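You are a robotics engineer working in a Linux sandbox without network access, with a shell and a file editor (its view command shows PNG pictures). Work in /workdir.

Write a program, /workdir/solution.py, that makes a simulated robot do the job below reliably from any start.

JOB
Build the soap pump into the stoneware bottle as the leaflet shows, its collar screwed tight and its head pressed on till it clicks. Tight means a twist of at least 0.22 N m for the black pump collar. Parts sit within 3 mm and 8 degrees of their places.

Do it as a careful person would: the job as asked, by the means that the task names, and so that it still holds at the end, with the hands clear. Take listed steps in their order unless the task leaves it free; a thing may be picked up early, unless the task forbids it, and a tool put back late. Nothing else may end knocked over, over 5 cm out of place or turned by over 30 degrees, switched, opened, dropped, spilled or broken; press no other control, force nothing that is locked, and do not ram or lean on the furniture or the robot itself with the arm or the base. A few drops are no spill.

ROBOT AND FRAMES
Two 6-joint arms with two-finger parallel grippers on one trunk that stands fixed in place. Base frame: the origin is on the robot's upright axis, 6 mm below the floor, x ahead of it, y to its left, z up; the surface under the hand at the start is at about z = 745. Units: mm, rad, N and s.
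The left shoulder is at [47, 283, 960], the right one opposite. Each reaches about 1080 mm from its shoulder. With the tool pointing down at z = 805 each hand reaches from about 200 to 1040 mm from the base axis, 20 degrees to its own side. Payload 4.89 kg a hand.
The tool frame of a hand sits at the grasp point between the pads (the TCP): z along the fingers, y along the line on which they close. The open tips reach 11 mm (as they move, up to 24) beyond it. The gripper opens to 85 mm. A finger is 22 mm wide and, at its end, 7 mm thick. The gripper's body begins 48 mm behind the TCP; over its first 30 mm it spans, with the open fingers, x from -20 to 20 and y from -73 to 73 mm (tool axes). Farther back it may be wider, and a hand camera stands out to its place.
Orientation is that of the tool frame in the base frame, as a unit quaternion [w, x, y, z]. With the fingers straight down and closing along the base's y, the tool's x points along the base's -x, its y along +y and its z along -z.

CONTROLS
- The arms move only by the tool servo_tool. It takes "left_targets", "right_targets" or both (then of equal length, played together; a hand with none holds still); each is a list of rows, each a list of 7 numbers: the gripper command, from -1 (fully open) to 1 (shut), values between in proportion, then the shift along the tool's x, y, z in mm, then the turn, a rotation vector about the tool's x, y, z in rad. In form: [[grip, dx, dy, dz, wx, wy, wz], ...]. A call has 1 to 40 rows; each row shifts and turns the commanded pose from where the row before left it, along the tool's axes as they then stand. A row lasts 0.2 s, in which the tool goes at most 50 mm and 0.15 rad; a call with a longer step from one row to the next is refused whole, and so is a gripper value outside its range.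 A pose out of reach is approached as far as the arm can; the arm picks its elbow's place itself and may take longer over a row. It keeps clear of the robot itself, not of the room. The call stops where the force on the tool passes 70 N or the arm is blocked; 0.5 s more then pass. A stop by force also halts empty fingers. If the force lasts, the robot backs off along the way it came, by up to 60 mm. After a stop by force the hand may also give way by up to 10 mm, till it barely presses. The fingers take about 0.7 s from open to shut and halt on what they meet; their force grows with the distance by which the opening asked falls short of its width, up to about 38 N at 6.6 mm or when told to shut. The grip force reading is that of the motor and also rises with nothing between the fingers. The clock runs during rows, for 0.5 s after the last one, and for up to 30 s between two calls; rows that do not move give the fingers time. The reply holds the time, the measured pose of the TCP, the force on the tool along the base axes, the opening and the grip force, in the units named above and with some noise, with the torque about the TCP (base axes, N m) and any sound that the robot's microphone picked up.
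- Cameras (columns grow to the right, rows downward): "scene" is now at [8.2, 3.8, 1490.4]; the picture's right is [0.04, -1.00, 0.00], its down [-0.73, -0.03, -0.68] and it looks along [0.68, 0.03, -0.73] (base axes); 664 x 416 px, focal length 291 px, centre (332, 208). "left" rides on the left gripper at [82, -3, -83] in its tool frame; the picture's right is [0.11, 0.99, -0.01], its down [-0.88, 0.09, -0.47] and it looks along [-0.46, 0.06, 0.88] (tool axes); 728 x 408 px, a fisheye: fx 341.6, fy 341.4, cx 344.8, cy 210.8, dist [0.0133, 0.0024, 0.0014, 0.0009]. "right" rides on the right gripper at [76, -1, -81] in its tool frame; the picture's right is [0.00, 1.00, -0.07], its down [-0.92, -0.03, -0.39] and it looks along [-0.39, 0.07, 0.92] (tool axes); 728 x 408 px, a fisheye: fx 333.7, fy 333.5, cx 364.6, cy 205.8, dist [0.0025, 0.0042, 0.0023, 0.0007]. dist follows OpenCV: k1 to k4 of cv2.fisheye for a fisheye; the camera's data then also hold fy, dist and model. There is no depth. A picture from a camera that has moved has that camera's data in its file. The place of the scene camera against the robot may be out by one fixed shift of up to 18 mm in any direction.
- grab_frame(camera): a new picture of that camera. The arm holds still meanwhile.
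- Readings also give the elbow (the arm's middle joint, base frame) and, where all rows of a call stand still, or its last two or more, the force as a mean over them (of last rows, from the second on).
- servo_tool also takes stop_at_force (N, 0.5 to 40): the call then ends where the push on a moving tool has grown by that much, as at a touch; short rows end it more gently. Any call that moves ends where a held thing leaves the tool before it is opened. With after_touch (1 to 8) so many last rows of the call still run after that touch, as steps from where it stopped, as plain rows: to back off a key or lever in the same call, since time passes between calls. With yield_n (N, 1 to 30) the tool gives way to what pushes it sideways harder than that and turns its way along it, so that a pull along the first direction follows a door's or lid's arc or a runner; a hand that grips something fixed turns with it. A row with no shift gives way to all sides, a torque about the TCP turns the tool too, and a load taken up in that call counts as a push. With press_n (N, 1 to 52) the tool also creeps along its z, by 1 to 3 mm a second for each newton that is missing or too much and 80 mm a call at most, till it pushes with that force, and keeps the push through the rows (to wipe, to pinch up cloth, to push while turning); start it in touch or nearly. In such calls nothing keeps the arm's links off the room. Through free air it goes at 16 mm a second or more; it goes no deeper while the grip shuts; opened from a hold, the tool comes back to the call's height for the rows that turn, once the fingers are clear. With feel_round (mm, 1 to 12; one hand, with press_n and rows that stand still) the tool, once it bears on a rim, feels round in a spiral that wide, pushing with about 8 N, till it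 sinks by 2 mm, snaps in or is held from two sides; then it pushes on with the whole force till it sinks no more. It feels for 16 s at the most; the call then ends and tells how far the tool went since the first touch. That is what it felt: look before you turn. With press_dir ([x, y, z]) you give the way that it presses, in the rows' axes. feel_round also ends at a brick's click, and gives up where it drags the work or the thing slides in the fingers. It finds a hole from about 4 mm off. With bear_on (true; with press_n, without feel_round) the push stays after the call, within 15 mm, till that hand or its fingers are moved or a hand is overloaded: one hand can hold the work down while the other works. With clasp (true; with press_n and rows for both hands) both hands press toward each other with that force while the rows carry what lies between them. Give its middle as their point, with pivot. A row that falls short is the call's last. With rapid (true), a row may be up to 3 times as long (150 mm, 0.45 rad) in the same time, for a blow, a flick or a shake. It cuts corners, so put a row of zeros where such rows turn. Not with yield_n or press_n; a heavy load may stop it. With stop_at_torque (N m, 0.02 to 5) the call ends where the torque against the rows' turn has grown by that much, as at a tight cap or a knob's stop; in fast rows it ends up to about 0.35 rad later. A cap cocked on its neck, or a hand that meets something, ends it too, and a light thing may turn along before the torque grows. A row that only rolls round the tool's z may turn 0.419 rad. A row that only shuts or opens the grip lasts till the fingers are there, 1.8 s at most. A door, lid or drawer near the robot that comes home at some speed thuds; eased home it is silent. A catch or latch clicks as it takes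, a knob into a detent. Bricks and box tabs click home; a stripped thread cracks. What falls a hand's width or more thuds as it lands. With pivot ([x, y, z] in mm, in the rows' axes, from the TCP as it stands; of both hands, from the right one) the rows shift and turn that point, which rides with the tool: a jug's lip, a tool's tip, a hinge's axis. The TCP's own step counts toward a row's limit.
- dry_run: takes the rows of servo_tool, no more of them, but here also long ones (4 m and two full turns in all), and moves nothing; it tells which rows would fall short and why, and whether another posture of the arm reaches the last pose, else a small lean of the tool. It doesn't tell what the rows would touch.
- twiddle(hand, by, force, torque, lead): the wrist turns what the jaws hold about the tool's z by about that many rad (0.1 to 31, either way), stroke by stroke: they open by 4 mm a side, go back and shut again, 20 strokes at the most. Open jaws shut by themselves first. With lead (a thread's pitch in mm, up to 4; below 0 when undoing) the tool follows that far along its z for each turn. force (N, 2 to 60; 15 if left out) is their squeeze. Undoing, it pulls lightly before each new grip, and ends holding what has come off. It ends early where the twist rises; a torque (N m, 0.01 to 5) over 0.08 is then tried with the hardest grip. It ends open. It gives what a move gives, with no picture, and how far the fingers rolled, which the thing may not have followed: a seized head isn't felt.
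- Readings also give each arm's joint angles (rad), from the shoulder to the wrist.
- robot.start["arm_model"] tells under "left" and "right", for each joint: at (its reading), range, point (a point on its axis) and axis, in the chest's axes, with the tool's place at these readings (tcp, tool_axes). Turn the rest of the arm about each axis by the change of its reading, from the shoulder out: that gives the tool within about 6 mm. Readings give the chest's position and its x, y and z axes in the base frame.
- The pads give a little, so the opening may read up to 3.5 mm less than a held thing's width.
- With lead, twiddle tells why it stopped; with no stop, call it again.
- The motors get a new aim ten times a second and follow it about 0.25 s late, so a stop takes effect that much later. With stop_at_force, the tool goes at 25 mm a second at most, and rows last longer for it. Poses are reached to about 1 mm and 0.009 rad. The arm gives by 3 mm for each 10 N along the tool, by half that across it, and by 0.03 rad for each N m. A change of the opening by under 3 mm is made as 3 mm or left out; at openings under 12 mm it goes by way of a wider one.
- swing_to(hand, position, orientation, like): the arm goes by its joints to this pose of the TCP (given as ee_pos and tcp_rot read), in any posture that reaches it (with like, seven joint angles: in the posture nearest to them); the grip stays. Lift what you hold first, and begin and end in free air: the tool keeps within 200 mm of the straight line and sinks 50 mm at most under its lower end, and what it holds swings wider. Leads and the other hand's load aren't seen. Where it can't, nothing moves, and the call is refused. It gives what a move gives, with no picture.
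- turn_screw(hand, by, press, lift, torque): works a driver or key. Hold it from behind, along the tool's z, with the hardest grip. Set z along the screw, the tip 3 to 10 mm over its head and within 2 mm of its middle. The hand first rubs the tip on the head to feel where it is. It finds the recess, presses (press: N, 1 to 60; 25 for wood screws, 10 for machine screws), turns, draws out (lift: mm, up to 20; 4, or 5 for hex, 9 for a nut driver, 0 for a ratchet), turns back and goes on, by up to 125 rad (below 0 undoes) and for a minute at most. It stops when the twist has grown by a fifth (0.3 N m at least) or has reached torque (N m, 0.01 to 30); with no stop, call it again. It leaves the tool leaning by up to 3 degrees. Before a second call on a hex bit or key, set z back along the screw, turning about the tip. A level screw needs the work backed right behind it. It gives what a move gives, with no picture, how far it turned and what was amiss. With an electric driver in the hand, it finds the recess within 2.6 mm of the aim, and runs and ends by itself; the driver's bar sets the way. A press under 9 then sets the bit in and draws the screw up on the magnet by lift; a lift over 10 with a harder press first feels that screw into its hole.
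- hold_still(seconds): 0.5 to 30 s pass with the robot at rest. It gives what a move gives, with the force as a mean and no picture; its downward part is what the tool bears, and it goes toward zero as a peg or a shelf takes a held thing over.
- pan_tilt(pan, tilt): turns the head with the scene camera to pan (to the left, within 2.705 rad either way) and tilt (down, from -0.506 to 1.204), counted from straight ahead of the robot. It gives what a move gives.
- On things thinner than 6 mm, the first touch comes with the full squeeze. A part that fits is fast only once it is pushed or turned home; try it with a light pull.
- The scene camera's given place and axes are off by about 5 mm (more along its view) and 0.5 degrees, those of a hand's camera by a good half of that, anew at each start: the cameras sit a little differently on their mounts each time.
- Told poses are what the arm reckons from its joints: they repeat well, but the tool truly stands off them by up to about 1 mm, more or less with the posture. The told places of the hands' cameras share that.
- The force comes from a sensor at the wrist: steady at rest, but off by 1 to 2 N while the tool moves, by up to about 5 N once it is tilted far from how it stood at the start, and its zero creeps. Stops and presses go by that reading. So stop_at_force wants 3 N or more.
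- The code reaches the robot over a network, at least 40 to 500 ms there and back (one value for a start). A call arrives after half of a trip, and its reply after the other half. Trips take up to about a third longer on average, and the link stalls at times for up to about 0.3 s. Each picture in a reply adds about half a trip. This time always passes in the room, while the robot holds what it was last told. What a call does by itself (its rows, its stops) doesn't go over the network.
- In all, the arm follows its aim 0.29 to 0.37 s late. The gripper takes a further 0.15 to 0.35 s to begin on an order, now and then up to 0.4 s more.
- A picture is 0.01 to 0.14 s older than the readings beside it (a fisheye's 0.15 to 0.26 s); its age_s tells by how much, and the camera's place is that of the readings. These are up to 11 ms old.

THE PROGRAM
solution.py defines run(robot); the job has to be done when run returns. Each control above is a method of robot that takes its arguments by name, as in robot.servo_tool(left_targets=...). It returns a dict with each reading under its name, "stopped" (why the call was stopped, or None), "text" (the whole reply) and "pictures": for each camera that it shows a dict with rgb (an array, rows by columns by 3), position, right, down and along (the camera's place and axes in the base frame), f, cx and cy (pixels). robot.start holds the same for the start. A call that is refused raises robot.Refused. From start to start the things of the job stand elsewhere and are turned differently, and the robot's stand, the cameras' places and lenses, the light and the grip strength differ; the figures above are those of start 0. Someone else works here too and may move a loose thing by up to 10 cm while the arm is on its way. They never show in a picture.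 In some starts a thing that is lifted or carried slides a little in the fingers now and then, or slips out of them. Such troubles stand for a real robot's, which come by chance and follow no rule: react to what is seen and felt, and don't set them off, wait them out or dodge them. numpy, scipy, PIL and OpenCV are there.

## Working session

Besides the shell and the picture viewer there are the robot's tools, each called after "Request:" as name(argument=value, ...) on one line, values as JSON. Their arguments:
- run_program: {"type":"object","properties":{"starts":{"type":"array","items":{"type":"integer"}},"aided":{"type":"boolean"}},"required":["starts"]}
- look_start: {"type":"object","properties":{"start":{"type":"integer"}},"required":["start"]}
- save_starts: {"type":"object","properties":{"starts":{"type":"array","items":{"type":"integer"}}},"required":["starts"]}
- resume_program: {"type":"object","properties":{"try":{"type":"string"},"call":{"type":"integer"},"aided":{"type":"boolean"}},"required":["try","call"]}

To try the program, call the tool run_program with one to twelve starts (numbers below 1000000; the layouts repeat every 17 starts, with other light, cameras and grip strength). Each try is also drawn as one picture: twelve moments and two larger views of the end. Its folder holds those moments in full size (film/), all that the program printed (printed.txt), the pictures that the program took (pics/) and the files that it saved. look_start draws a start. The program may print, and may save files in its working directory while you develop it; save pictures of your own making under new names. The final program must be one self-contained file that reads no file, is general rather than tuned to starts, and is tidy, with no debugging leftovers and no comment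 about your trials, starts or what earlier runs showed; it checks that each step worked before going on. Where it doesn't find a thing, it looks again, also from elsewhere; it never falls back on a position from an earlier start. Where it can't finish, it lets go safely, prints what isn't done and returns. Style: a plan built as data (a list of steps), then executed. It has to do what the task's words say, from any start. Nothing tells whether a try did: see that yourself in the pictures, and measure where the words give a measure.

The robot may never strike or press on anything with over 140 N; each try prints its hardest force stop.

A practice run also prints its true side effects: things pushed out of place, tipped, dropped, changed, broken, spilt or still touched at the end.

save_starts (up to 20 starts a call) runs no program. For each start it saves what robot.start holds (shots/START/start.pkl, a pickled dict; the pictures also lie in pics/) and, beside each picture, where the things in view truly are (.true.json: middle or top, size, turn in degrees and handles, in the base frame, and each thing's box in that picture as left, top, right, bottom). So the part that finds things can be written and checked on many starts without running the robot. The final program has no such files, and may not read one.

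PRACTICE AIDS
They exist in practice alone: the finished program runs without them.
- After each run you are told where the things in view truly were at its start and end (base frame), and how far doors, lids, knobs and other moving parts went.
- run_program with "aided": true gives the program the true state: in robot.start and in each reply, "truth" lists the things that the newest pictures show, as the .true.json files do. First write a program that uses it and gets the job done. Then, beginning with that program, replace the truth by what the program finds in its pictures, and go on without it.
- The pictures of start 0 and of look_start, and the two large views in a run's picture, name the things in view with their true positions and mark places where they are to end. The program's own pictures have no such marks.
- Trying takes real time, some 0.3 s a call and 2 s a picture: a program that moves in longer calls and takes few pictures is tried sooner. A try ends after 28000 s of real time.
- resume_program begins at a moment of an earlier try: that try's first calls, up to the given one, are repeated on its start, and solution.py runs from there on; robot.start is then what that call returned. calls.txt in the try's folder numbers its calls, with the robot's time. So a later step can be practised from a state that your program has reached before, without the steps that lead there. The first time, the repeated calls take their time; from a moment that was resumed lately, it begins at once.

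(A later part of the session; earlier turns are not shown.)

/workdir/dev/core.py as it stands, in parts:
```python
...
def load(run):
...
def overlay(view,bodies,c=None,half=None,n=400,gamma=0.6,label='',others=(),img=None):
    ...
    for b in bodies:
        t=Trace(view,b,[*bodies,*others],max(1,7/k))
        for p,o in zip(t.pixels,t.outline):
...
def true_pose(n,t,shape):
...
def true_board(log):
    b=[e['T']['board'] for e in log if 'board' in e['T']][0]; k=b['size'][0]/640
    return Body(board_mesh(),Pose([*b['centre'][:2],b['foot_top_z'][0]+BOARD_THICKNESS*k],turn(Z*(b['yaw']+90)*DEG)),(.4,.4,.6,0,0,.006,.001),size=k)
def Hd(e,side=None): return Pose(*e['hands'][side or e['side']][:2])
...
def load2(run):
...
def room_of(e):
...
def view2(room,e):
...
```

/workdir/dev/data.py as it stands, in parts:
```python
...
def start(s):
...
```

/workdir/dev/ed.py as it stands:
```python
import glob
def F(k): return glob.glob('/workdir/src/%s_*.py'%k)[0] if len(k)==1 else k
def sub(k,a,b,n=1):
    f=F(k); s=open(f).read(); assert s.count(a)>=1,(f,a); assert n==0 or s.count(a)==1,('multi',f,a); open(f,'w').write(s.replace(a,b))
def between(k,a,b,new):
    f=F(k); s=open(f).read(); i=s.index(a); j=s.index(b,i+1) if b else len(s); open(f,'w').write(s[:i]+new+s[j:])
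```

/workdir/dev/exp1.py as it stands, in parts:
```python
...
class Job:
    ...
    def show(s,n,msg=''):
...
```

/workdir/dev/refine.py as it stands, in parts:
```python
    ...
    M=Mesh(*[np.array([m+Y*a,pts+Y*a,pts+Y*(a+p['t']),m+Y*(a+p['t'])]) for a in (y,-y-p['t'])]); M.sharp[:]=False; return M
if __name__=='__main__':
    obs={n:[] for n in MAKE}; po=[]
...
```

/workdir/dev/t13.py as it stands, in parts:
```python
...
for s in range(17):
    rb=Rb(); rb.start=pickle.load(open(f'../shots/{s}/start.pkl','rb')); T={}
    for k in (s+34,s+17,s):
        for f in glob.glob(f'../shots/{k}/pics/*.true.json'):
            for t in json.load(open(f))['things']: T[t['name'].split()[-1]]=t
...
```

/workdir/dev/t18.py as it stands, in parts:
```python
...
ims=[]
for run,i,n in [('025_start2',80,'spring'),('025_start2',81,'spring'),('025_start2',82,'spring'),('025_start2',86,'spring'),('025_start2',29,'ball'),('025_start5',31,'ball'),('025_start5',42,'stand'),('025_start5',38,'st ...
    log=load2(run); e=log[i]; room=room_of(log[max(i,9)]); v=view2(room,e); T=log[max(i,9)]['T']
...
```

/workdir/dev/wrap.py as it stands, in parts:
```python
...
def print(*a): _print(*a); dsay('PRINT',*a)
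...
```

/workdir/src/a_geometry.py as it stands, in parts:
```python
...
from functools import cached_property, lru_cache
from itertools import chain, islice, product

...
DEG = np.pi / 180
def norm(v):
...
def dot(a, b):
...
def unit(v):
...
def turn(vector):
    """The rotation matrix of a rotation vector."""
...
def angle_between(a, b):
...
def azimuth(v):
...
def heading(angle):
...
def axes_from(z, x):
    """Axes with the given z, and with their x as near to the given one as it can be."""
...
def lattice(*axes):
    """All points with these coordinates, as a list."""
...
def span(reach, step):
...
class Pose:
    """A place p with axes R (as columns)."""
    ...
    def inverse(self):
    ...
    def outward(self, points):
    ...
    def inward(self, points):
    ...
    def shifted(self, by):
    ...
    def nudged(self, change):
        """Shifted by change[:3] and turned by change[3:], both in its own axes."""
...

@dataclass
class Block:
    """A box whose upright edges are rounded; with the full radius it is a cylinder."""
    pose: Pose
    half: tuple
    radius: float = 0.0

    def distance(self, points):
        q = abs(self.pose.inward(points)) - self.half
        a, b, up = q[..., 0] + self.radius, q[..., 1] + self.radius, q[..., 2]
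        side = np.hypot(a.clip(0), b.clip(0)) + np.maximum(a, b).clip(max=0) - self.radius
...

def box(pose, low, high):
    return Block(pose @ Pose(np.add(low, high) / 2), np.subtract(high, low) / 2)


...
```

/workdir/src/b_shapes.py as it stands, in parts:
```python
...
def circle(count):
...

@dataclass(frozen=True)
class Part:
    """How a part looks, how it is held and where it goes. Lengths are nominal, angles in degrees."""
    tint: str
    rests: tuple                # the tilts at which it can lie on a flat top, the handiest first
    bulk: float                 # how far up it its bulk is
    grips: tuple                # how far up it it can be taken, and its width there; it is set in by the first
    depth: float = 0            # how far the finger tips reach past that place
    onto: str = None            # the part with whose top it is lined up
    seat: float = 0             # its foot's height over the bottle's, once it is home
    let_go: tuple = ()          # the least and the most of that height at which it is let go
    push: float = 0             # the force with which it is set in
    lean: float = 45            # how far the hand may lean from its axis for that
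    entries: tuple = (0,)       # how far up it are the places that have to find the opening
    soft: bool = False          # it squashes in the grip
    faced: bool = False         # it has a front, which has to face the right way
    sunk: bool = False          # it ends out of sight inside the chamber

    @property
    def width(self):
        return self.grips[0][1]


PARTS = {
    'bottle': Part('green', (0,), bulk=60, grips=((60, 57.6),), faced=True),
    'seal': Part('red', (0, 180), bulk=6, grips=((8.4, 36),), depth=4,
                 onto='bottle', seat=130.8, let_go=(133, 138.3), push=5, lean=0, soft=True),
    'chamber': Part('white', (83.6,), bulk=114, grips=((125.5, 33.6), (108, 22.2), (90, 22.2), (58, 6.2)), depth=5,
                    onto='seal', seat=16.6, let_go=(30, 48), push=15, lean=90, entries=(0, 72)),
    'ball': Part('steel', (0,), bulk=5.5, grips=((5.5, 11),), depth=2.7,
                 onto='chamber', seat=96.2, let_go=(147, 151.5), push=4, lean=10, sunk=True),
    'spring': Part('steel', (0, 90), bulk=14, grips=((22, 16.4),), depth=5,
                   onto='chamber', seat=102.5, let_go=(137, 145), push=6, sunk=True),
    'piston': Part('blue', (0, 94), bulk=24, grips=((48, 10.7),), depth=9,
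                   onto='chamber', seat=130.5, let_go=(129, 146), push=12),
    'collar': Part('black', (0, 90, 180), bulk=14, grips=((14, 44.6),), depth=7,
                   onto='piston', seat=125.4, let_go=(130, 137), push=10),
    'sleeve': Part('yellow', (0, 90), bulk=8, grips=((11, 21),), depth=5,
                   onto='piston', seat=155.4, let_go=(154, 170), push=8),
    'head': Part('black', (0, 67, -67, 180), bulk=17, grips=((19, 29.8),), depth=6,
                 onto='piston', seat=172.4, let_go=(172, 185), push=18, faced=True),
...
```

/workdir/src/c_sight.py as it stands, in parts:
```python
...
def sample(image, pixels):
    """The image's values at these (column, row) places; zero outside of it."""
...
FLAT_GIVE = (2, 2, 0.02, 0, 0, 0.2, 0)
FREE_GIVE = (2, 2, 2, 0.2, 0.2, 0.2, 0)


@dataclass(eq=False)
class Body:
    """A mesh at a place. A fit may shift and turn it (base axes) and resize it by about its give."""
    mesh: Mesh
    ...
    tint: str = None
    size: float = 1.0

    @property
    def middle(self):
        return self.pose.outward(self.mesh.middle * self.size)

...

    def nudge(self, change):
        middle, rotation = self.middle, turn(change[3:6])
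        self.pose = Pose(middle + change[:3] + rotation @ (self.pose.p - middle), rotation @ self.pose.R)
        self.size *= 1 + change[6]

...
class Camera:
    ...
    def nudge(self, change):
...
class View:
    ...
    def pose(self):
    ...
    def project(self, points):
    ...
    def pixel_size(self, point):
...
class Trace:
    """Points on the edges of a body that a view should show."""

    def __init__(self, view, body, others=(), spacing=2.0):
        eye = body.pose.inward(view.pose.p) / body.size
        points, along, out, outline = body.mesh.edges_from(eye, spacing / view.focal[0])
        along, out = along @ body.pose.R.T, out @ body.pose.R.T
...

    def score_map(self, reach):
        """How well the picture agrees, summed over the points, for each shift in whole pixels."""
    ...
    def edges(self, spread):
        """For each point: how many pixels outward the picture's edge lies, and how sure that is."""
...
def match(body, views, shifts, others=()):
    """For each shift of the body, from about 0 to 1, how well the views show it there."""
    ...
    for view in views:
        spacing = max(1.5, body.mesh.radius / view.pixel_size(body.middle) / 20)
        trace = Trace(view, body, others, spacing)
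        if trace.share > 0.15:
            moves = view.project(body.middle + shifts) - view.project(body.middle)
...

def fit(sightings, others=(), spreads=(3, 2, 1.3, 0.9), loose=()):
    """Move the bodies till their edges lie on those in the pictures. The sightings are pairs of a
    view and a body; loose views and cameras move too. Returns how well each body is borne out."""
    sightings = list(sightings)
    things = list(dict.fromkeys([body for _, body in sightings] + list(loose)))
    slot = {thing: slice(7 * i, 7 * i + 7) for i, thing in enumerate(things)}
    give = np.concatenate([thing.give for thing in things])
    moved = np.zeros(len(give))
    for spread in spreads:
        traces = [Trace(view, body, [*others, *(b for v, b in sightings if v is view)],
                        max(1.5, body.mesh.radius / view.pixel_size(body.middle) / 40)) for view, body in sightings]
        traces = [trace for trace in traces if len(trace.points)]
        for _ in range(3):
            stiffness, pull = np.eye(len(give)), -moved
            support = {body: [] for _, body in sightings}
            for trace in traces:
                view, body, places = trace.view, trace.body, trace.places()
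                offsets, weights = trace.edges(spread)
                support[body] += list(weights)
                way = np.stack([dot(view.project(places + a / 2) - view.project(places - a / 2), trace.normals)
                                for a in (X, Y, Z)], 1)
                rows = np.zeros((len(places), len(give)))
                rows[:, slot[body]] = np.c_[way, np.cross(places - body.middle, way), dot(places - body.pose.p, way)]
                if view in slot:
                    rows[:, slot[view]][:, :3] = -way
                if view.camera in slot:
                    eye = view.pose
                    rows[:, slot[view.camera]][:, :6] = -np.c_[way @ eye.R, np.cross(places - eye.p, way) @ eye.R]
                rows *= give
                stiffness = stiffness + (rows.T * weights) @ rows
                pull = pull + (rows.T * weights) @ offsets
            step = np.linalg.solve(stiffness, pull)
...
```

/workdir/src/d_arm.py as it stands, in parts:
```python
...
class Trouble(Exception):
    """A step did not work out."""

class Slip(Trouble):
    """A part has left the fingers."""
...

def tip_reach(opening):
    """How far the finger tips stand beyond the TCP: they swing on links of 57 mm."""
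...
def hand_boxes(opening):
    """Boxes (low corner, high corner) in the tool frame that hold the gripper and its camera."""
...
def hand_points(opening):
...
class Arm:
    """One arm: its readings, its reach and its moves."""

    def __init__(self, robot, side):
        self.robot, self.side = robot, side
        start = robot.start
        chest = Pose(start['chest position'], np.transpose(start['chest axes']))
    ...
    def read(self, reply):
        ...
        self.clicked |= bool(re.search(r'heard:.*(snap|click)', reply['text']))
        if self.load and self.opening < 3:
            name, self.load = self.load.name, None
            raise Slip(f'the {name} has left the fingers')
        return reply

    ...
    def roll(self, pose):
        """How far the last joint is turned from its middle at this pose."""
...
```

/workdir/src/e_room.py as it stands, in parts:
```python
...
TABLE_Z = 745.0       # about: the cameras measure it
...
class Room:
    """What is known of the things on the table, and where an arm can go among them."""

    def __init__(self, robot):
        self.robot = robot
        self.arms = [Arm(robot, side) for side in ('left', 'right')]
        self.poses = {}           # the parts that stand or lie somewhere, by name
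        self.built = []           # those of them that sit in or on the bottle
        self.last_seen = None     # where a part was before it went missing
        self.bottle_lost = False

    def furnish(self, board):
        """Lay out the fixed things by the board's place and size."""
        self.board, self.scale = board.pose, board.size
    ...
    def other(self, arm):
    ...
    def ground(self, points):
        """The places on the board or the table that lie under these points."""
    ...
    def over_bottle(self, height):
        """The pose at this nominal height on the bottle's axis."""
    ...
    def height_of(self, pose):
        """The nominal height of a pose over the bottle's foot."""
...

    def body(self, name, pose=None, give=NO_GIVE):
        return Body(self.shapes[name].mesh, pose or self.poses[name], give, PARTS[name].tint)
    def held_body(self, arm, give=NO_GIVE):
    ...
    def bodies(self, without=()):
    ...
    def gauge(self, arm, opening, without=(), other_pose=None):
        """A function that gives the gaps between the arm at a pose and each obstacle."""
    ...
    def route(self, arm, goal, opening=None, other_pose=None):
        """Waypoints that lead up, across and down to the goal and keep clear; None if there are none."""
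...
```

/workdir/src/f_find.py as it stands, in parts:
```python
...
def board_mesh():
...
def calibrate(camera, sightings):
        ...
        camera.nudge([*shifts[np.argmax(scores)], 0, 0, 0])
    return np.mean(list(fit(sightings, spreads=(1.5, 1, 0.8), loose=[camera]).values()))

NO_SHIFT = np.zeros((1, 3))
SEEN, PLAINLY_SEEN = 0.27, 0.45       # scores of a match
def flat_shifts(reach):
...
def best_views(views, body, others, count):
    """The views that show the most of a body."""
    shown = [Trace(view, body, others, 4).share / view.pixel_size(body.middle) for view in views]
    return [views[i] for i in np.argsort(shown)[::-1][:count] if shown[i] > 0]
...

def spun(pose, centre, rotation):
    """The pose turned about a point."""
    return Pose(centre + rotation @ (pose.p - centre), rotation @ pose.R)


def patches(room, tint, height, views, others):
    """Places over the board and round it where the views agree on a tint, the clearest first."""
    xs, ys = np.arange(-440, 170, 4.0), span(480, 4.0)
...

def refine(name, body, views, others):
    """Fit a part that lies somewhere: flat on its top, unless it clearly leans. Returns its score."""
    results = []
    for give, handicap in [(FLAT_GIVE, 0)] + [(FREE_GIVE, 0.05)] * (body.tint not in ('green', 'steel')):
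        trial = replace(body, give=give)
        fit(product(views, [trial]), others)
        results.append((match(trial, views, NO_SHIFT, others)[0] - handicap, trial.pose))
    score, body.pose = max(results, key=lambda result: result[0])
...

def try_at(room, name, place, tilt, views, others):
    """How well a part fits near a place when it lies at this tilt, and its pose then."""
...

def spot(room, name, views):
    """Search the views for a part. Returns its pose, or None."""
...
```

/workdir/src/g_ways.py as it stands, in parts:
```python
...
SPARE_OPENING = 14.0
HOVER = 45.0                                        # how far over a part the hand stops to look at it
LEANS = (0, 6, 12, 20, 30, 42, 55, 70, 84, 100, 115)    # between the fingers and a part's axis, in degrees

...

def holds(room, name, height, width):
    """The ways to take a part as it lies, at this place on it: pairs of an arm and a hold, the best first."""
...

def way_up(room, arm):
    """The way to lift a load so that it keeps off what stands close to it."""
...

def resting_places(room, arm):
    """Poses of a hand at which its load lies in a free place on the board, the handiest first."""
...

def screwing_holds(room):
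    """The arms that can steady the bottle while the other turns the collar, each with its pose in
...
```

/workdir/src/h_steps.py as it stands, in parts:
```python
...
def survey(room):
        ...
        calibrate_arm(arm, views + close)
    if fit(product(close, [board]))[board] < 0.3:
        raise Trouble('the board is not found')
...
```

View /workdir/dev/m.png

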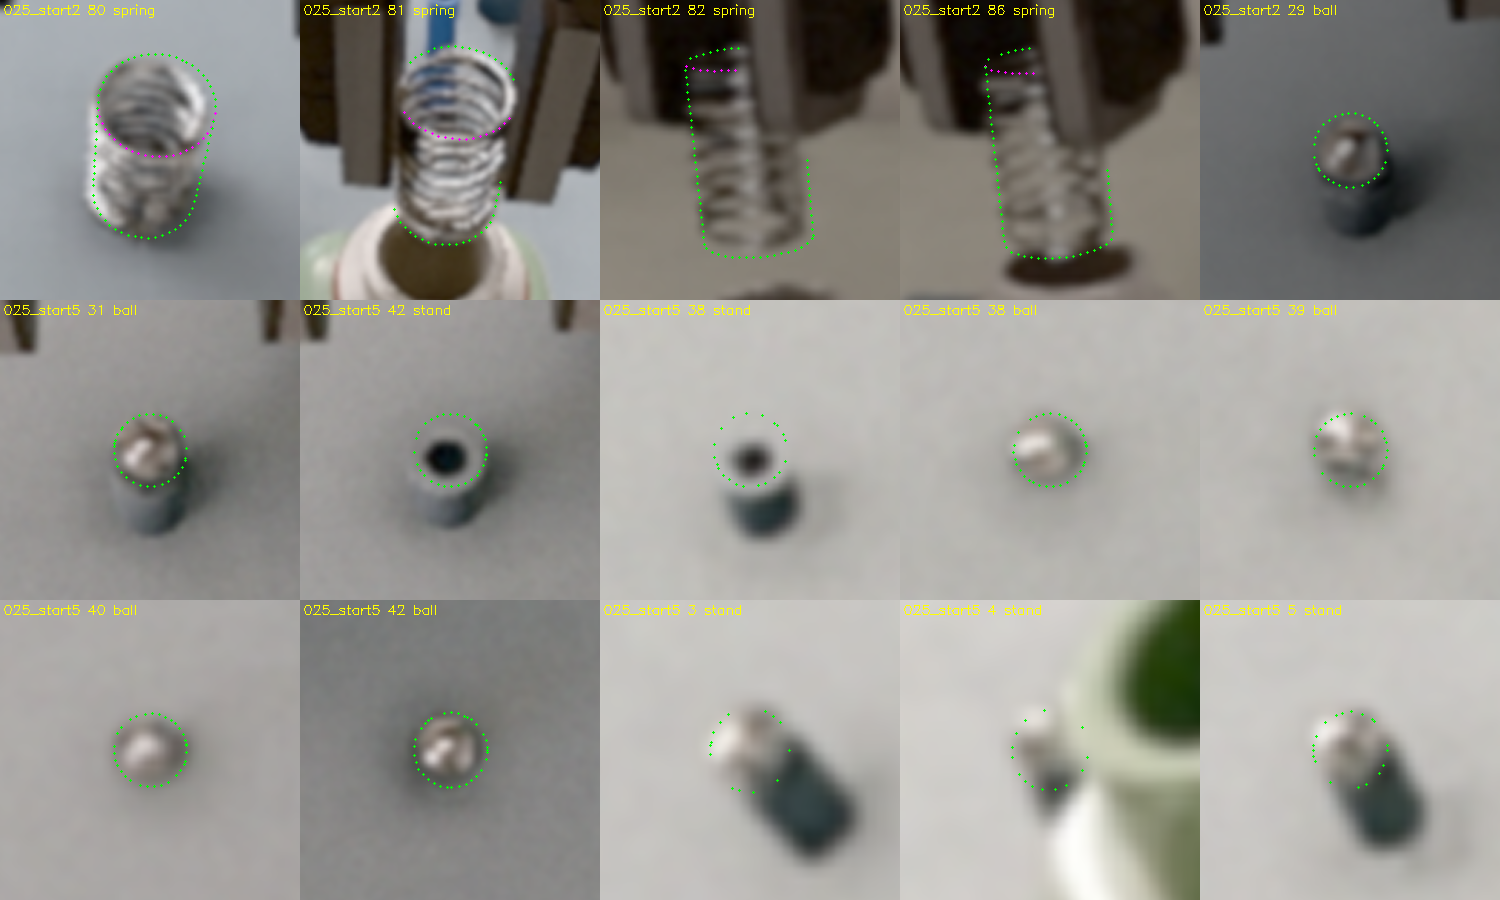

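```bash
cd /workdir/dev && cat > e1.py <<'E'
from ed import *
# ---- parts
between('b','@dataclass(frozen=True)\nclass Part:',None,'''@dataclass(frozen=True)
class Grip:
    """A round stretch by which a part can be taken. One that lies ahead of the axis runs along x."""
    height: float
    width: float
    ahead: float = 0


@dataclass(frozen=True)
class Part:
    """How a part looks, how it is held and where it goes. Lengths are nominal, angles in degrees."""
    tint: str
    rests: tuple                # the tilts at which it can lie on a flat top, the handiest first
    bulk: float                 # how far up it its bulk is
    grips: tuple                # where it can be taken; it is set in by the first
    depth: float = 0            # how far the finger tips reach past that place
    onto: str = None            # the part with whose top it is lined up
    seat: float = 0             # its foot's height over the bottle's, once it is home
    let_go: tuple = ()          # the least and the most of that height at which it is let go
    push: float = 0             # the force with which it is set in
    lean: float = 20            # how far the hand may lean from its axis for that
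    entries: tuple = (0,)       # how far up it are the places that have to find the opening
    soft: bool = False          # it squashes in the grip
    faced: bool = False         # it has a front, which has to face the right way
    snug: bool = False          # once home, it has no play on the bottle
    sunk: bool = False          # it ends inside the chamber

    @property
    def width(self):
        return self.grips[0].width

    @property
    def shiny(self):
        """It mirrors the room, so that its edges are too faint to be measured from one side."""
        return self.tint == 'steel'


PARTS = {
    'bottle': Part('green', (0,), bulk=60, grips=(Grip(60, 57.6),), faced=True),
    'seal': Part('red', (0, 180), bulk=6, grips=(Grip(8.4, 36), Grip(1, 26.4)), depth=4,
                 onto='bottle', seat=130.8, let_go=(133, 138.3), push=5, lean=6, soft=True, snug=True),
    'chamber': Part('white', (83.6,), bulk=114,
                    grips=(Grip(125.5, 33.6), Grip(108, 22.2), Grip(90, 22.2), Grip(58, 6.2)), depth=5,
                    onto='seal', seat=16.6, let_go=(30, 48), push=15, lean=90, entries=(0, 72), snug=True),
    'ball': Part('steel', (0,), bulk=5.5, grips=(Grip(5.5, 11),), depth=2.7,
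                 onto='chamber', seat=96.2, let_go=(147, 151.5), push=4, lean=12, sunk=True),
    'spring': Part('steel', (0, 90), bulk=14, grips=(Grip(22, 16.4),), depth=5,
                   onto='chamber', seat=102.5, let_go=(137, 145), push=6, sunk=True),
    'piston': Part('blue', (0, 94), bulk=24, grips=(Grip(48, 10.7), Grip(6.5, 16.6)), depth=9,
                   onto='chamber', seat=130.5, let_go=(129, 146), push=12),
    'collar': Part('black', (0, 90, 180), bulk=14, grips=(Grip(14, 44.6),), depth=7,
                   onto='piston', seat=125.4, let_go=(130, 137), push=10, snug=True),
    'sleeve': Part('yellow', (0, 90), bulk=8, grips=(Grip(11, 21),), depth=5,
                   onto='piston', seat=155.4, let_go=(154, 170), push=8),
    'head': Part('black', (0, 67, -67, 180), bulk=17,
                 grips=(Grip(19, 29.8), Grip(6, 17), Grip(18.3, 6.8, ahead=28)), depth=6,
                 onto='piston', seat=172.4, let_go=(172, 185), push=18, faced=True),
}


''')
# ---- sight: riders
sub('a','''@dataclass
class Block:''','''def spun(pose, centre, rotation):
    """The pose turned about a point."""
    return Pose(centre + rotation @ (pose.p - centre), rotation @ pose.R)


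@dataclass
class Block:''')
between('f','def spun(','def patches(','')
sub('c','''    size: float = 1.0

    @property
    def middle''','''    size: float = 1.0
    riders: tuple = ()        # bodies that are fitted along with it, as one piece

    @property
    def middle''')
sub('c','''        self.pose = Pose(middle + change[:3] + rotation @ (self.pose.p - middle), rotation @ self.pose.R)
''','''        for piece in (self, *self.riders):
            piece.pose = spun(piece.pose, middle, rotation).shifted(change[:3])
''')
between('c','def fit(',None,'''def fit(sightings, others=(), spreads=(3, 2, 1.3, 0.9), loose=()):
    """Move the bodies till their edges lie on those in the pictures. The sightings are pairs of a
    view and a body; loose views and cameras move too. Returns how well the edges are borne out."""
    pieces = [(view, body, piece) for view, body in sightings for piece in (body, *body.riders)]
    things = list(dict.fromkeys([body for _, body, _ in pieces] + list(loose)))
    slot = {thing: slice(7 * i, 7 * i + 7) for i, thing in enumerate(things)}
    give = np.concatenate([thing.give for thing in things])
    moved = np.zeros(len(give))
    for spread in spreads:
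        traces = [(body, Trace(view, piece, [*others, *(p for v, _, p in pieces if v is view)], density=40))
                  for view, body, piece in pieces]
        for _ in range(3):
            stiffness, pull, support = np.eye(len(give)), -moved, []
            for body, trace in traces:
                if len(trace.points):
                    offsets, weights = trace.edges(spread)
                    rows = np.zeros((len(offsets), len(give)))
                    for thing, rates in trace.rates(body).items():
                        if thing in slot:
                            rows[:, slot[thing]] = rates * give[slot[thing]]
                    stiffness = stiffness + (rows.T * weights) @ rows
                    pull = pull + (rows.T * weights) @ offsets
                    support += list(weights)
            step = np.linalg.solve(stiffness, pull)
            moved += step
            for thing in things:
                thing.nudge((step * give)[slot[thing]])
    return sum(support) / max(len(support), 25)


''')
sub('c','''    def __init__(self, view, body, others=(), spacing=2.0):
        eye = body.pose.inward(view.pose.p) / body.size
''','''    def __init__(self, view, body, others=(), density=20):
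        eye = body.pose.inward(view.pose.p) / body.size
        spacing = max(1.5, body.mesh.radius / view.pixel_size(body.middle) / density)
''')
sub('c','''    """Points on the edges of a body that a view should show."""''','''    """Points on the edges of a body that a view should show; the density counts those per radius."""''')
sub('c','''        spacing = max(1.5, body.mesh.radius / view.pixel_size(body.middle) / 20)
        trace = Trace(view, body, others, spacing)
''','''        trace = Trace(view, body, others)
''')
sub('c','''    def score_map(self, reach):''','''    def rates(self, body):
        """How many pixels outward the points move with each nudge of their body, the view and its camera."""
        view, places = self.view, self.places()
        way = np.stack([dot(view.project(places + a / 2) - view.project(places - a / 2), self.normals)
                        for a in (X, Y, Z)], 1)
        eye, none = view.pose, np.zeros((len(places), 4))
        return {body: np.c_[way, np.cross(places - body.middle, way), dot(places - body.pose.p, way)],
                view: -np.c_[way, none],
                view.camera: -np.c_[way @ eye.R, np.cross(places - eye.p, way) @ eye.R, none[:, 0]]}

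    def score_map(self, reach):''')
sub('f',"Trace(view, body, others, 4)","Trace(view, body, others, density=10)")
sub('f',"return np.mean(list(fit(sightings, spreads=(1.5, 1, 0.8), loose=[camera]).values()))","return fit(sightings, spreads=(1.5, 1, 0.8), loose=[camera])")
sub('h',"fit(product(close, [board]))[board]","fit(product(close, [board]))")
# ---- arm
between('d','@dataclass\nclass Hold:','def tip_reach','''@dataclass
class Hold:
    """A part in a hand: its pose in the tool frame, the point of it that is pinched, and its width there."""
    name: str
    pose: Pose
    pinch: np.ndarray
    width: float


''')
sub('d','''    def __init__(self, robot, side):
        self.robot, self.side = robot, side
''','''    def __init__(self, robot, side, last_seen):
        self.robot, self.side, self.last_seen = robot, side, last_seen
''')
sub('d','''        if self.load and self.opening < 3:
            name, self.load = self.load.name, None
            raise Slip(f'the {name} has left the fingers')
''','''        if self.load:
            name = self.load.name
            self.last_seen[name] = (self.pose @ self.load.pose).outward(self.load.pinch)
            if self.opening < 3:
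                self.load = None
                raise Trouble(f'the {name} has slipped out of the fingers')
''')
between('d','class Slip(','@dataclass','')
# ---- room
between('e','    def __init__(self, robot):','    def furnish','''    def __init__(self, robot):
        self.robot = robot
        self.poses = {}           # the parts that stand or lie somewhere, by name
        self.built = []           # those of them that sit in or on the bottle
        self.last_seen = {}       # where each of the other parts was last
        self.bottle_lost = False
        self.arms = [Arm(robot, side, self.last_seen) for side in ('left', 'right')]
        self.table_z, self.furniture = TABLE_Z, []

''')
sub('e','''    def body(self, name, pose=None''','''    def is_home(self, name):
        return name in self.built and norm(self.poses[name].p - self.over_bottle(PARTS[name].seat).p) < 2

    def body(self, name, pose=None''')
E
python e1.py && sed -i 's/Trace(view,b,\[\*bodies,\*others\],max(1,7\/k))/Trace(view,b,[*bodies,*others],b.mesh.radius\/view.pixel_size(b.middle)\/max(1,7\/k))/; s/^def mk_hold.*/def mk_hold(n,pose,k): g=PARTS[n].grips[0]; return Hold(n,pose,Z*g.height*k,g.width*k)/' core.py && grep -n "Trace(" core.py
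```

```text
22:        t=Trace(view,b,[*bodies,*others],b.mesh.radius/view.pixel_size(b.middle)/max(1,7/k))
```

```bash
cd /workdir/dev && cat > e2.py <<'E'
from ed import *
between('f','def refine(','def try_at','''def refine(name, body, views, others):
    """Fit a part that lies somewhere: flat on its top, unless it clearly leans. Returns its score."""
    gives = [(FLAT_GIVE, 0)] if name == 'bottle' or PARTS[name].shiny else [(FLAT_GIVE, 0), (FREE_GIVE, 0.05)]
    return best_fit(body, [(replace(body, give=give), handicap) for give, handicap in gives], views, others)


''')
sub('f','def patches(','''def best_fit(body, trials, views, others):
    """Fit these copies of the body, each with its handicap. It takes the best one's pose; returns that one's score."""
    results = []
    for trial, handicap in trials:
        fit(product(views, [trial]), others)
        results.append((match(trial, views, NO_SHIFT, others)[0] - handicap, trial.pose))
    score, body.pose = max(results, key=lambda result: result[0])
    return score


def patches(''')
between('f','def spot(room',None,'''def light_at(view, points):
    return sample(view.rgb, view.project(points)).mean(1)


def hole_in_stand(room, views, others):
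    """How dark the top of the ball's stand is against the board: without the ball, it shows a hole."""
    top = room.ball_stand.p + Z * 1.5
    views = best_views(views, room.body('ball', room.ball_stand), others, 3)
    return np.median([light_at(view, top + flat_shifts(1.2)).min() / np.median(light_at(view, top + 13 * circle(24)))
                      for view in views] or [0])


def spot(room, name, views):
    """Search the views for a part. Returns its pose, or None."""
    part, ignored = PARTS[name], [name] + room.built * (name == 'bottle')
    others, blocks = room.bodies(without=ignored), room.blocks(without=ignored)

    def is_free(points, gap):
        return all(block.distance(points).min() > gap for block in blocks)

    if name == 'ball' and hole_in_stand(room, views, others) > 0.55:
        return room.ball_stand
    height = part.bulk if name == 'bottle' else min(part.bulk, 12)
    places = [place for place in patches(room, part.tint, height, views, others) if is_free(place + Z * 13, 3)]
    best = (SEEN if name == 'bottle' or part.shiny else 0.38), None
    for place in places[:6]:
        tries = [try_at(room, name, place, tilt, views, others) for tilt in part.rests]
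        tries = [(score, pose) for score, pose in tries if is_free(pose.outward(room.shapes[name].points), -3)]
        best = max([best, *tries], key=lambda found: found[0])
        if best[0] > PLAINLY_SEEN:
            break
    return with_label_ahead(room, best[1], views, others) if best[1] and name == 'bottle' else best[1]


def track(room, name, views):
    """Refit a part that should lie where it was seen. Returns whether it still does."""
    body, others = room.body(name), room.bodies(without=[name])
    if room.poses[name] is room.ball_stand:
        return hole_in_stand(room, views, others) > 0.4
    score = best_match(body, [body.pose], views, flat_shifts(6), others)
    if PARTS[name].shiny:
        return score > SEEN and norm(body.pose.p - room.poses[name].p) < 4
    if max(score, refine(name, body, views, others)) < SEEN:
        return False
    room.poses[name] = body.pose
    return True


def move_bottle(room, pose):
    """Note the bottle's new pose; what is built into it goes along."""
    move = pose @ room.poses.get('bottle', pose).inverse()
    room.poses.update({name: move @ room.poses[name] for name in room.built}, bottle=pose)


def track_bottle(room, views):
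    """Refit the bottle with what is built into it, and tie the later views to the first by them.
    Returns whether it is there."""
    bottle = room.body('bottle', give=FLAT_GIVE)
    yaws = [bottle.pose.nudged([0, 0, 0, 0, 0, yaw * DEG]) for yaw in (0, -6, 6)]
    best_match(bottle, yaws, views, flat_shifts(6), room.bodies(without=['bottle']))
    move_bottle(room, bottle.pose)
    fast = [name for name in room.built if PARTS[name].snug and room.is_home(name)]
    loose = {name: room.body(name, give=PLAY_GIVE) for name in room.built if not PARTS[name].snug | PARTS[name].sunk}
    bottle.riders = [room.body(name) for name in fast]
    fit(product(views, [bottle, *loose.values()]), room.bodies(without=['bottle', *fast, *loose]), loose=views[1:])
    move_bottle(room, bottle.pose)
    room.poses.update({name: body.pose for name, body in loose.items()})
    return match(bottle, views, NO_SHIFT, room.bodies(without=['bottle']))[0] > SEEN


def track_load(room, arm, views):
    """Refit the part in a hand, which may have slid or swung between the pads. Returns its score."""
    hand, others = arm.pose, room.bodies(without=[arm.load.name])
    body = room.held_body(arm, HELD_GIVE)
    swings = [spun(body.pose, body.pose.outward(arm.load.pinch), turn(hand.y * a * DEG)) for a in span(12, 3)]
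    slid = replace(body)
    best_match(slid, swings, views, lattice(span(7, 0.7), [0], span(7, 0.7)) @ hand.R.T, others)
    score = best_fit(body, [(replace(body), 0), (slid, 0.04)], views, others)
    arm.load.pose = hand.inverse() @ body.pose
    return score


def spot_on_bottle(room, name, views):
    """The pose of a part that sits on the bottle's axis, at or over its seat; None if it doesn't."""
    part, others = PARTS[name], room.bodies(without=[name])
    seat = room.over_bottle(part.seat)
    body = room.body(name, seat, UPWARD_GIVE if part.snug else PLAY_GIVE)
    yaws = [seat.nudged([0, 0, 0, 0, 0, yaw * DEG]) for yaw in span(180 * part.faced, 5)]
    heights = np.arange(-2, part.let_go[1] - part.seat + 5, 0.4)
    best_match(body, yaws, views, lattice([0], [0], heights), others)
    if best_fit(body, [(body, 0)], views, others) < SEEN:
        return None
    return seat if part.snug and norm(body.pose.p - seat.p) < 1 else body.pose


def light_in_bore(room, view):
    """Looking down the chamber: how light its middle and the ring round that are, against its flange."""
    def light(height, radii):
        rings = np.vstack([radius * room.scale * circle(24) for radius in radii])
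        return np.median(light_at(view, room.over_bottle(height).outward(rings)))
    flange = light(PARTS['chamber'].seat + 127, (14, 15.5))
    return light(102, (1, 2, 3)) / flange, light(102, (6.8, 7.6)) / flange


''')
sub('c','FREE_GIVE = (2, 2, 2, 0.2, 0.2, 0.2, 0)\n','''FREE_GIVE = (2, 2, 2, 0.2, 0.2, 0.2, 0)
HELD_GIVE = (0.5, 0.5, 0.5, 0.02, 0.02, 0.02, 0)
PLAY_GIVE = (0.5, 0.5, 0.5, 0, 0, 0.05, 0)
UPWARD_GIVE = (0, 0, 1, 0, 0, 0, 0)
''')
E
python e2.py && cat > t19.py <<'E'
from core import *
for run in ('025_start2','025_start5'):
    log=load2(run)
    for i in list(range(3,9))+[29,31]+list(range(38,47)):
        room=room_of(log[max(i,9)]); v=view2(room,log[i]); print(run,i,'%.2f'%hole_in_stand(room,[v],room.bodies(without=['ball'])),'%.0f'%norm(v.pose.p-room.ball_stand.p),end='; ')
    print()
log=load2('025_start5'); room=room_of(log[41]); views=[view2(room,e) for e in log[38:42]]
others=room.bodies(without=['ball']); print(patches(room,'steel',5.5,views,others)[:12].round(), log[41]['T']['ball']['centre'])
t=try_at
def try_at(*a):
    r=t(*a); print(r[0],r[1].p); return r
p=spot(room,'ball',views); print(p and p.p)
if p: room.poses['ball']=p; print(track(room,'ball',[view2(room,log[42])]))
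E
python t19.py
```

```text
025_start2 3 0.34 527; 025_start2 4 0.70 571; 025_start2 5 0.45 428; 025_start2 6 0.25 332; 025_start2 7 0.54 303; 025_start2 8 0.48 337; 025_start2 29 0.50 172; 025_start2 31 0.00 449; 025_start2 38 0.00 274; 025_start2 39 0.00 449; 025_start2 40 0.00 274; 025_start2 41 0.00 449; 025_start2 42 0.00 274; 025_start2 43 0.00 449; 025_start2 44 0.00 274; 025_start2 45 0.00 449; 025_start2 46 0.00 274; 
025_start5 3 0.30 514; 025_start5 4 0.25 560; 025_start5 5 0.37 421; 025_start5 6 0.45 337; 025_start5 7 1.03 312; 025_start5 8 0.46 334; 025_start5 29 0.00 203; 025_start5 31 0.46 169; 025_start5 38 0.07 333; 025_start5 39 0.07 346; 025_start5 40 0.06 322; 025_start5 41 0.05 298; 025_start5 42 0.02 169; 025_start5 43 0.01 171; 025_start5 44 0.02 171; 025_start5 45 0.01 172; 025_start5 46 0.02 172; 
[[ 607.   45.  755.]
 [ 643. -190.  755.]
 [ 677. -179.  755.]
 [ 635.  102.  755.]
 [ 281.  -64.  746.]
 [ 716.  106.  755.]] [608.0, 45.0, 760.0]
[607.68  45.2  754.81]
True
```

```bash
cd /workdir/dev && cat > e3.py <<'E'
from ed import *
between('f','def hole_in_stand','def spot(room','''def ball_on_stand(room, views, others):
    """Without the ball, the top of its stand shows a hole that is much darker than the board."""
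    top = room.ball_stand.p + Z * 1.5
    views = best_views(views, room.body('ball', room.ball_stand), others, 3)
    lights = [light_at(view, top + flat_shifts(1.2)).min() / np.median(light_at(view, top + 13 * circle(24)))
              for view in views]
    return bool(lights) and np.median(lights) > 0.2


''')
sub('f',"hole_in_stand(room, views, others) > 0.55","ball_on_stand(room, views, others)")
sub('f',"hole_in_stand(room, views, others) > 0.4","ball_on_stand(room, views, others)")
between('g','def holds(','def way_up','''def holds_on(room, name, grip):
    """The holds at a grip that keep the fingers off the rest of the part and off what it lies on, with their costs."""
    part, pose = PARTS[name], room.poses[name]
    pinch, width = np.array([grip.ahead, 0, grip.height]) * room.scale, grip.width * room.scale
    along = pose.R.T @ (axes_from(-pose.x, Z) if grip.ahead else axes_from(-pose.z, pose.x if part.faced else Z))
    fingers = hand_points(width + 2)
    for spin, lean in product(range(0, 360, 15), {*LEANS, *np.negative(LEANS)}):
        axes = along @ turn(Z * spin * DEG) @ turn(Y * lean * DEG)
        slopes = Z @ pose.R @ axes
        if slopes[2] > -0.55:
            continue
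        for aside, depth in ((0, part.depth), (0, 2.7), (4, 3), (7, 3.5)):     # ever nearer to the pads' lower corner
            hand = Pose(pinch + axes @ (aside * np.sign(slopes[0]), 0, depth - tip_reach(width)), axes)
            points = hand.outward(fingers)
            if gap_to(room.furniture[:2], pose.outward(points)) > 0.5 and gap_to(room.shapes[name].blocks, points) > 0:
                cost = np.arccos(-slopes[2].clip(-1)) / DEG + 60 * abs(slopes[1]) + 15 * (hand.x[2] > 0.3) + aside
                yield cost + 0.5 * max(0, 30 - angle_between(pose.z, Z) / DEG) / 30 * abs(lean), Hold(name, hand.inverse(), pinch, width)
                break


def ways_to_take(room, name, grip):
    """The arms and holds with which a part can be taken at a grip as it lies, with their costs."""
    holds = list(holds_on(room, name, grip))
    for arm in room.arms:
        gaps = room.gauge(arm, grip.width + SPARE_OPENING, [name], room.other(arm).parking)
        across = arm.sign * (room.poses['bottle'].p - room.poses[name].p)[1]
        for cost, hold in holds:
            hand = hand_for(room, hold)
            low = gaps(hand)
            if low[:2].min() > -1 and low[2:].min() > 3 and gaps(hand.shifted(Z * (HOVER + 15))).min() > 3:
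                yield cost + 3 * abs(arm.roll(hand)) - 2 * min(low[2:].min(), 18) + 0.04 * across, arm, hold


def hand_for(room, hold):
    return room.poses[hold.name] @ hold.pose.inverse()


def choices_of_hold(room, name):
    """Arms and holds with which a part can be set in, then ones with which it can be laid down more handily."""
    first, *others = PARTS[name].grips
    ways = list(ways_to_take(room, name, first))
    yield from islice((way for way in by_cost(ways) if setting_axes(room, *way) is not None), 6)
    ways += [(cost + 20, arm, hold) for grip in others for cost, arm, hold in ways_to_take(room, name, grip)]
    yield from by_cost((0.3 * cost + ways_to_lay(room, hold)[0][0], arm, hold) for cost, arm, hold in ways)[:12]


def choose_hold(room, name):
    for arm, hold in choices_of_hold(room, name):
        over = hand_for(room, hold).shifted(Z * HOVER)
        if room.route(arm, over, hold.width + SPARE_OPENING, room.other(arm).parking):
            return arm, hold
    raise Trouble(f'no hand can get at the {name}')


def setting_axes(room, arm, hold, spare_roll=0.2):
    """How to turn a part that is held so as it goes into the bottle; None if it can't go in so."""
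    part, bottle, hand = PARTS[hold.name], room.poses['bottle'], hold.pose.inverse()
    if angle_between(hand.z, -Z) > (part.lean + 3) * DEG or abs(hold.width - part.width * room.scale) > 1:
        return None
    gaps = room.gauge(arm, hold.width + SPARE_OPENING, ['bottle', hold.name, *room.built], room.other(arm).parking)
    heights = part.let_go[0], room.height_of(Pose(room.top(part.onto))) + 25
    bulk, aside = hand.outward([60, 0, -300]), heading(arm.sign * 115 * DEG)
    choices = [bottle.R @ turn(Z * spin * DEG) for spin in ([0] if part.faced else range(0, 360, 10))]
    for axes in sorted(choices, key=lambda axes: -aside @ axes @ bulk):
        poses = [Pose(room.over_bottle(height).p, axes) @ hand for height in heights]
        if all(gaps(pose).min() > 10 and abs(arm.roll(pose)) < arm.roll_limit - spare_roll for pose in poses):
            return axes
    return None


''')
between('g','def resting_places','def screwing_holds','''def ways_to_lay(room, hold):
    """The directions of a held part that can point up as it is laid down, so that it stays as it is or
    tips on toward its handiest rest: pairs of a cost and a direction, the best first."""
    part, hand = PARTS[hold.name], hold.pose.inverse()
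    tilts, bearings = np.meshgrid(np.arange(part.rests[0], 186, 3) * DEG, np.arange(0, 360, 15) * DEG)
    ups = heading(bearings) * np.sin(tilts)[..., None] + Z * np.cos(tilts)[..., None]
    floors = (ups @ room.shapes[hold.name].points.T).min(-1)
    bulk_heights = part.bulk * room.scale * ups[..., 2] - floors
    corners = hand.outward([corner for box in hand_boxes(hold.width + SPARE_OPENING) for corner in product(*box.T)])
    good = (np.diff(bulk_heights, append=0) > 0) & (ups @ hand.z < -0.45) & ((ups @ corners.T).min(-1) > floors - 2.5)
    costs = tilts / DEG + bulk_heights + 10 * ups @ hand.z
    _, distinct = np.unique(ups[good].round(3) + 0, axis=0, return_index=True)
    return sorted(zip(costs[good][distinct], ups[good][distinct]), key=lambda way: way[0]) + [(360, -hand.z)]


def resting_places(room, arm):
    """Poses of a hand at which its load lies in a free place on the board, the handiest first."""
    name, hand_on_part = arm.load.name, arm.load.pose.inverse()
    part, blocks = PARTS[name], room.blocks()[2:]
    gaps = room.gauge(arm, arm.load.width + SPARE_OPENING, [name])
    places = room.board.outward(lattice([-105, -55, 0], span(250, 25), [0]) * room.scale)
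    room_round = np.min([block.distance(places + Z * 5) for block in blocks], 0).clip(max=70)
    room_round += norm(places - room.poses['bottle'].p).clip(max=150)
    places = places[np.argsort(0.1 * norm(places - arm.base) - room_round)[:8]]
    bulk = Z * part.bulk * room.scale
    for (_, up), yaw, place in product(ways_to_lay(room, arm.load)[:40], sorted(span(180, 30), key=abs), places):
        axes = axes_from(up, X if part.faced else Z).T
        axes = turn(Z * (yaw + 180) * DEG) @ axes
        points = (room.shapes[name].points - bulk) @ axes.T
        middle = place - Z * points[:, 2].min()
        hand = Pose(middle - axes @ bulk, axes) @ hand_on_part
        low = gaps(hand)
        if low[:2].min() > -3 and low[2:].min() > 15 and gap_to(blocks, middle + points) > 15:
            yield hand


''')
sub('a','def box(pose, low, high):','''def gap_to(blocks, points):
    return min(block.distance(points).min() for block in blocks)


def box(pose, low, high):''')
sub('f','''
    def is_free(points, gap):
        return all(block.distance(points).min() > gap for block in blocks)

''','')
sub('f',"is_free(place + Z * 13, 3)","gap_to(blocks, place + Z * 13) > 3")
sub('f',"is_free(pose.outward(room.shapes[name].points), -3)","gap_to(blocks, pose.outward(room.shapes[name].points)) > -3")
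sub('g','''                cost = np.arccos(-slopes[2].clip(-1)) / DEG + 60 * abs(slopes[1]) + 15 * (hand.x[2] > 0.3) + aside
                yield cost + 0.5 * max(0, 30 - angle_between(pose.z, Z) / DEG) / 30 * abs(lean), Hold(name, hand.inverse(), pinch, width)
''','''                cost = max(angle_between(slopes, -Z) / DEG, abs(lean)) + 60 * abs(slopes[1]) + 15 * (hand.x[2] > 0.3)
                yield cost + 2 * aside, Hold(name, hand.inverse(), pinch, width)
''')
sub('g',"LEANS = (0, 6, 12, 20, 30, 42, 55, 70, 84, 100, 115)    # between the fingers and a part's axis, in degrees","LEANS = (0, 6, 12, 20, 30, 42, 55, 70, 84, 96, 115, 128, 140, 160, 179)     # of the fingers from a part's axis")
sub('a','from itertools import chain, islice','from itertools import islice')
E
python e3.py && cat > t14.py <<'E'
from core import *
import json
class Rb: pass
def true_room(s):
    rb=Rb(); rb.start=pickle.load(open(f'../shots/{s}/start.pkl','rb')); T={}
    for k in (s,s+17,s+34):
        U={t['name'].split()[-1]:t for f in glob.glob(f'../shots/{k}/pics/*.true.json') for t in json.load(open(f))['things']}
        d=np.median([np.subtract(T[n]['centre'],U[n]['centre']) for n in T if n in U],0) if T else np.zeros(3)
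        for n,t in U.items(): T.setdefault(n,dict(t,centre=t['centre']+d,foot_top_z=t['foot_top_z']+d[2]))
    room=Room(rb); b=T['bottle']; k=(b['foot_top_z'][1]-b['foot_top_z'][0])/137.8
    R=turn(Z*(b['yaw']+90)*DEG)
    room.furnish(Body(board_mesh(),Pose(np.array([*b['centre'][:2],b['foot_top_z'][0]])+R@X*55*k,R),size=k))
    for n in PARTS:
        if n in T: room.poses[n]=true_pose(n,T[n],room.shapes[n])
    room.poses['ball']=room.ball_stand
    for a in room.arms: a.pose=a.parking
    return room
def settle(room,n,pose):
    part=PARTS[n]; b=Z*part.bulk*room.scale; c=pose.outward(b); t=angle_between(pose.z,Z)/DEG
    r=max([abs(x) for x in part.rests if abs(x)<=t+3] or [part.rests[0]])
    if n=='head' and r: R=turn(Z*azimuth(pose.x))@turn(X*r*DEG*(1 if pose.y[2]>0 else -1))
    else: R=turn(unit(np.cross(pose.z,Z))*(t-r)*DEG)@pose.R
    g=room.ground(c); return Pose(g-R@b-Z*((room.shapes[n].points-b)@R.T)[:,2].min(),R)
def plan(room,n):
    out=[]
    try:
        for _ in range(4):
            a,h=choose_hold(room,n); hand=hand_for(room,h); H=h.pose.inverse()
            out.append('%s%d/%d'%(a.side[0],angle_between(hand.z,-Z)/DEG+.5,np.sign(-H.x[2])*(angle_between(H.z,-Z)/DEG+.5)))
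            if setting_axes(room,a,h) is not None: break
            a.load=h; room.poses.pop(n); r=next(resting_places(room,a),None); a.load=None
            out.append('w%d,a%d'%(h.width,abs(h.pose.outward(h.pinch)[0])+.5))
            if not r: out.append('NOPLACE'); break
            out.append('>%d'%(angle_between((r@h.pose).z,Z)/DEG+.5)); room.poses[n]=settle(room,n,r@h.pose)
        else: out.append('LOOP')
    except Trouble as t: out.append('NONE')
    return n+':'+' '.join(out)
if __name__=='__main__':
  for s in map(int,sys.argv[2:]):
    room=true_room(s); out=[]; t0=time.time(); rng=np.random.default_rng(s)
    for n in list(PARTS)[1:]:
        if sys.argv[1]=='drop':
            while True:
                p=room.poses[n].p+rng.uniform(-70,70,3); pose=settle(room,n,Pose(p,turn(Z*rng.uniform(0,7))@turn(X*DEG*rng.choice(PARTS[n].rests[1:] or PARTS[n].rests))))
                if gap_to(room.blocks([n]),pose.outward(room.shapes[n].points))>-.5: break
            room.poses[n]=pose; out.append('[%d]'%(angle_between(pose.z,Z)/DEG+.5))
        out.append(plan(room,n))
        room.poses[n]=room.over_bottle(PARTS[n].seat); room.built.append(n)
    print(s,' '.join(out),'%.0fs'%(time.time()-t0))
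E
(timeout 550 python t14.py no 0 1 2 3 4 5 6 7 8 9 10 11 12 13 14 15 16 > /tmp/a.txt 2>&1 &) ; timeout 550 python t14.py drop 0 1 2 3 4 5 6 7; cat /tmp/a.txt
```

```text
0 [180] seal:l52/128 w26,a7 >81 l0/0 [84] chamber:l42/42 [0] ball:l0/0 [90] spring:NONE [94] piston:l39/55 w10,a7 >0 l0/0 [90] collar:r48/42 w44,a0 >0 r0/0 [90] sleeve:r48/42 w20,a4 >0 r0/0 [67] head:r29/55 w29,a4 >3 r0/0 14s
1 [180] seal:l52/128 w25,a7 >81 l0/0 [84] chamber:l42/42 [0] ball:l0/0 [90] spring:NONE [94] piston:l24/70 w10,a7 >9 l0/0 [90] collar:r45/-55 w42,a7 >0 r0/0 [90] sleeve:r48/42 w19,a4 >0 r0/0 [67] head:NONE 12s
2 [180] seal:r52/128 w26,a7 >81 r0/0 [84] chamber:r42/42 [0] ball:l0/0 [90] spring:r25/115 w16,a0 >90 r48/42 w16,a4 >0 r0/0 [94] piston:l21/115 w16,a0 >93 l39/55 w10,a7 >0 l0/0 [180] collar:r52/128 w44,a0 >90 r48/42 w44,a0 >0 r0/0 [90] sleeve:r25/70 w20,a7 >21 r0/0 [67] head:r29/55 w29,a4 >3 r0/0 19s
3 [180] seal:r52/128 w25,a7 >81 r0/0 [84] chamber:l15/84 w6,a0 >84 l42/42 [0] ball:l0/0 [90] spring:NONE [94] piston:r24/70 w10,a7 >9 r0/0 [180] collar:r52/128 w43,a0 >90 r48/42 w43,a0 >0 r0/0 [90] sleeve:r38/128 w20,a0 >90 r48/42 w20,a4 >0 r0/0 [67] head:r28/-70 w28,a0 >9 r0/0 15s
4 [180] seal:l52/-128 w25,a7 >75 l0/0 [84] chamber:r14/70 [0] ball:l6/6 [90] spring:l35/55 w15,a4 >3 l0/0 [94] piston:NONE [90] collar:l31/-84 w42,a0 >21 l0/0 [90] sleeve:l25/70 w19,a7 >21 l0/0 [67] head:NONE 13s
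5 [180] seal:l52/128 w25,a7 >78 l0/0 [84] chamber:l42/42 [0] ball:l0/0 [90] spring:r48/42 w15,a4 >0 r0/0 [94] piston:l24/-70 w16,a0 >15 l0/0 [180] collar:r52/128 w43,a0 >90 r48/42 w43,a0 >0 r0/0 [90] sleeve:r48/42 w20,a4 >0 r0/0 [67] head:r28/-70 w28,a0 >9 r0/0 16s
6 [180] seal:r52/-128 w26,a7 >69 r0/0 [84] chamber:l29/55 [0] ball:l0/0 [90] spring:r35/55 w16,a4 >3 r0/0 [94] piston:l52/42 w10,a7 >0 l0/0 [90] collar:r50/42 w44,a0 >0 r0/0 [90] sleeve:r48/42 w21,a4 >0 r0/0 [67] head:l29/55 w29,a0 >3 l0/0 15s
7 [180] seal:l52/128 w25,a7 >78 l0/0 [84] chamber:l29/55 [0] ball:l0/0 [90] spring:NONE [94] piston:l24/-70 w15,a0 >15 l0/0 [180] collar:r52/128 w42,a0 >90 r48/42 w42,a0 >0 r0/0 [90] sleeve:r48/42 w19,a4 >0 r0/0 [67] head:NONE 10s
```

```bash
cd /workdir/dev && sleep 60; cat /tmp/a.txt; cat > t20.py <<'E'
from t14 import *
for s in (0,1,4,7):
    room=true_room(s); rng=np.random.default_rng(s)
    for n in list(PARTS)[1:]:
        while True:
            p=room.poses[n].p+rng.uniform(-70,70,3); pose=settle(room,n,Pose(p,turn(Z*rng.uniform(0,7))@turn(X*DEG*rng.choice(PARTS[n].rests[1:] or PARTS[n].rests))))
            if gap_to(room.blocks([n]),pose.outward(room.shapes[n].points))>-.5: break
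        room.poses[n]=pose
        if n in ('spring','head','piston'): print(s,n,room.board.inward(pose.p),pose.z,'gap %.1f'%gap_to(room.blocks([n])[2:],pose.outward(room.shapes[n].points)),[(len(list(holds_on(room,n,g))),len(list(ways_to_take(room,n,g)))) for g in PARTS[n].grips])
        room.poses[n]=room.over_bottle(PARTS[n].seat); room.built.append(n)
E
python t20.py
```

```text
0 spring [114.42 -28.25   7.94] [ 0.36 -0.93  0.  ] gap 33.4 [(16, 0)]
0 piston [-46.66 127.16   9.08] [-0.79  0.6  -0.07] gap 10.5 [(12, 16), (19, 25)]
0 head [ -59.71 -170.      7.57] [ 0.86 -0.33  0.39] gap 13.5 [(4, 5), (0, 0), (0, 0)]
1 spring [  71.91 -141.16    7.65] [ 0.55 -0.84  0.  ] gap 5.9 [(16, 0)]
1 piston [ 5.02 -6.21  8.74] [ 0.72 -0.69 -0.07] gap 24.2 [(8, 8), (19, 10)]
1 head [ -24.91 -231.58    7.3 ] [-0.36 -0.85  0.39] gap 55.9 [(2, 0), (0, 0), (0, 0)]
4 spring [ 62.23 -36.59   7.65] [0.53 0.85 0.  ] gap 30.1 [(16, 23)]
4 piston [ 34.38 112.68   8.74] [-0.9   0.43 -0.07] gap 7.8 [(8, 0), (19, 0)]
4 head [-103.5  -242.66    7.3 ] [ 0.27 -0.88  0.39] gap 47.4 [(2, 0), (0, 0), (0, 0)]
7 spring [-10.11 165.71   7.65] [ 0.6 -0.8  0. ] gap 14.4 [(16, 0)]
7 piston [-61.55 129.67   8.74] [ 0.3  -0.95 -0.07] gap 38.8 [(8, 8), (19, 22)]
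7 head [-158.18 -154.87   -1.26] [-0.48 -0.78  0.39] gap 66.5 [(0, 0), (0, 0), (0, 0)]
```

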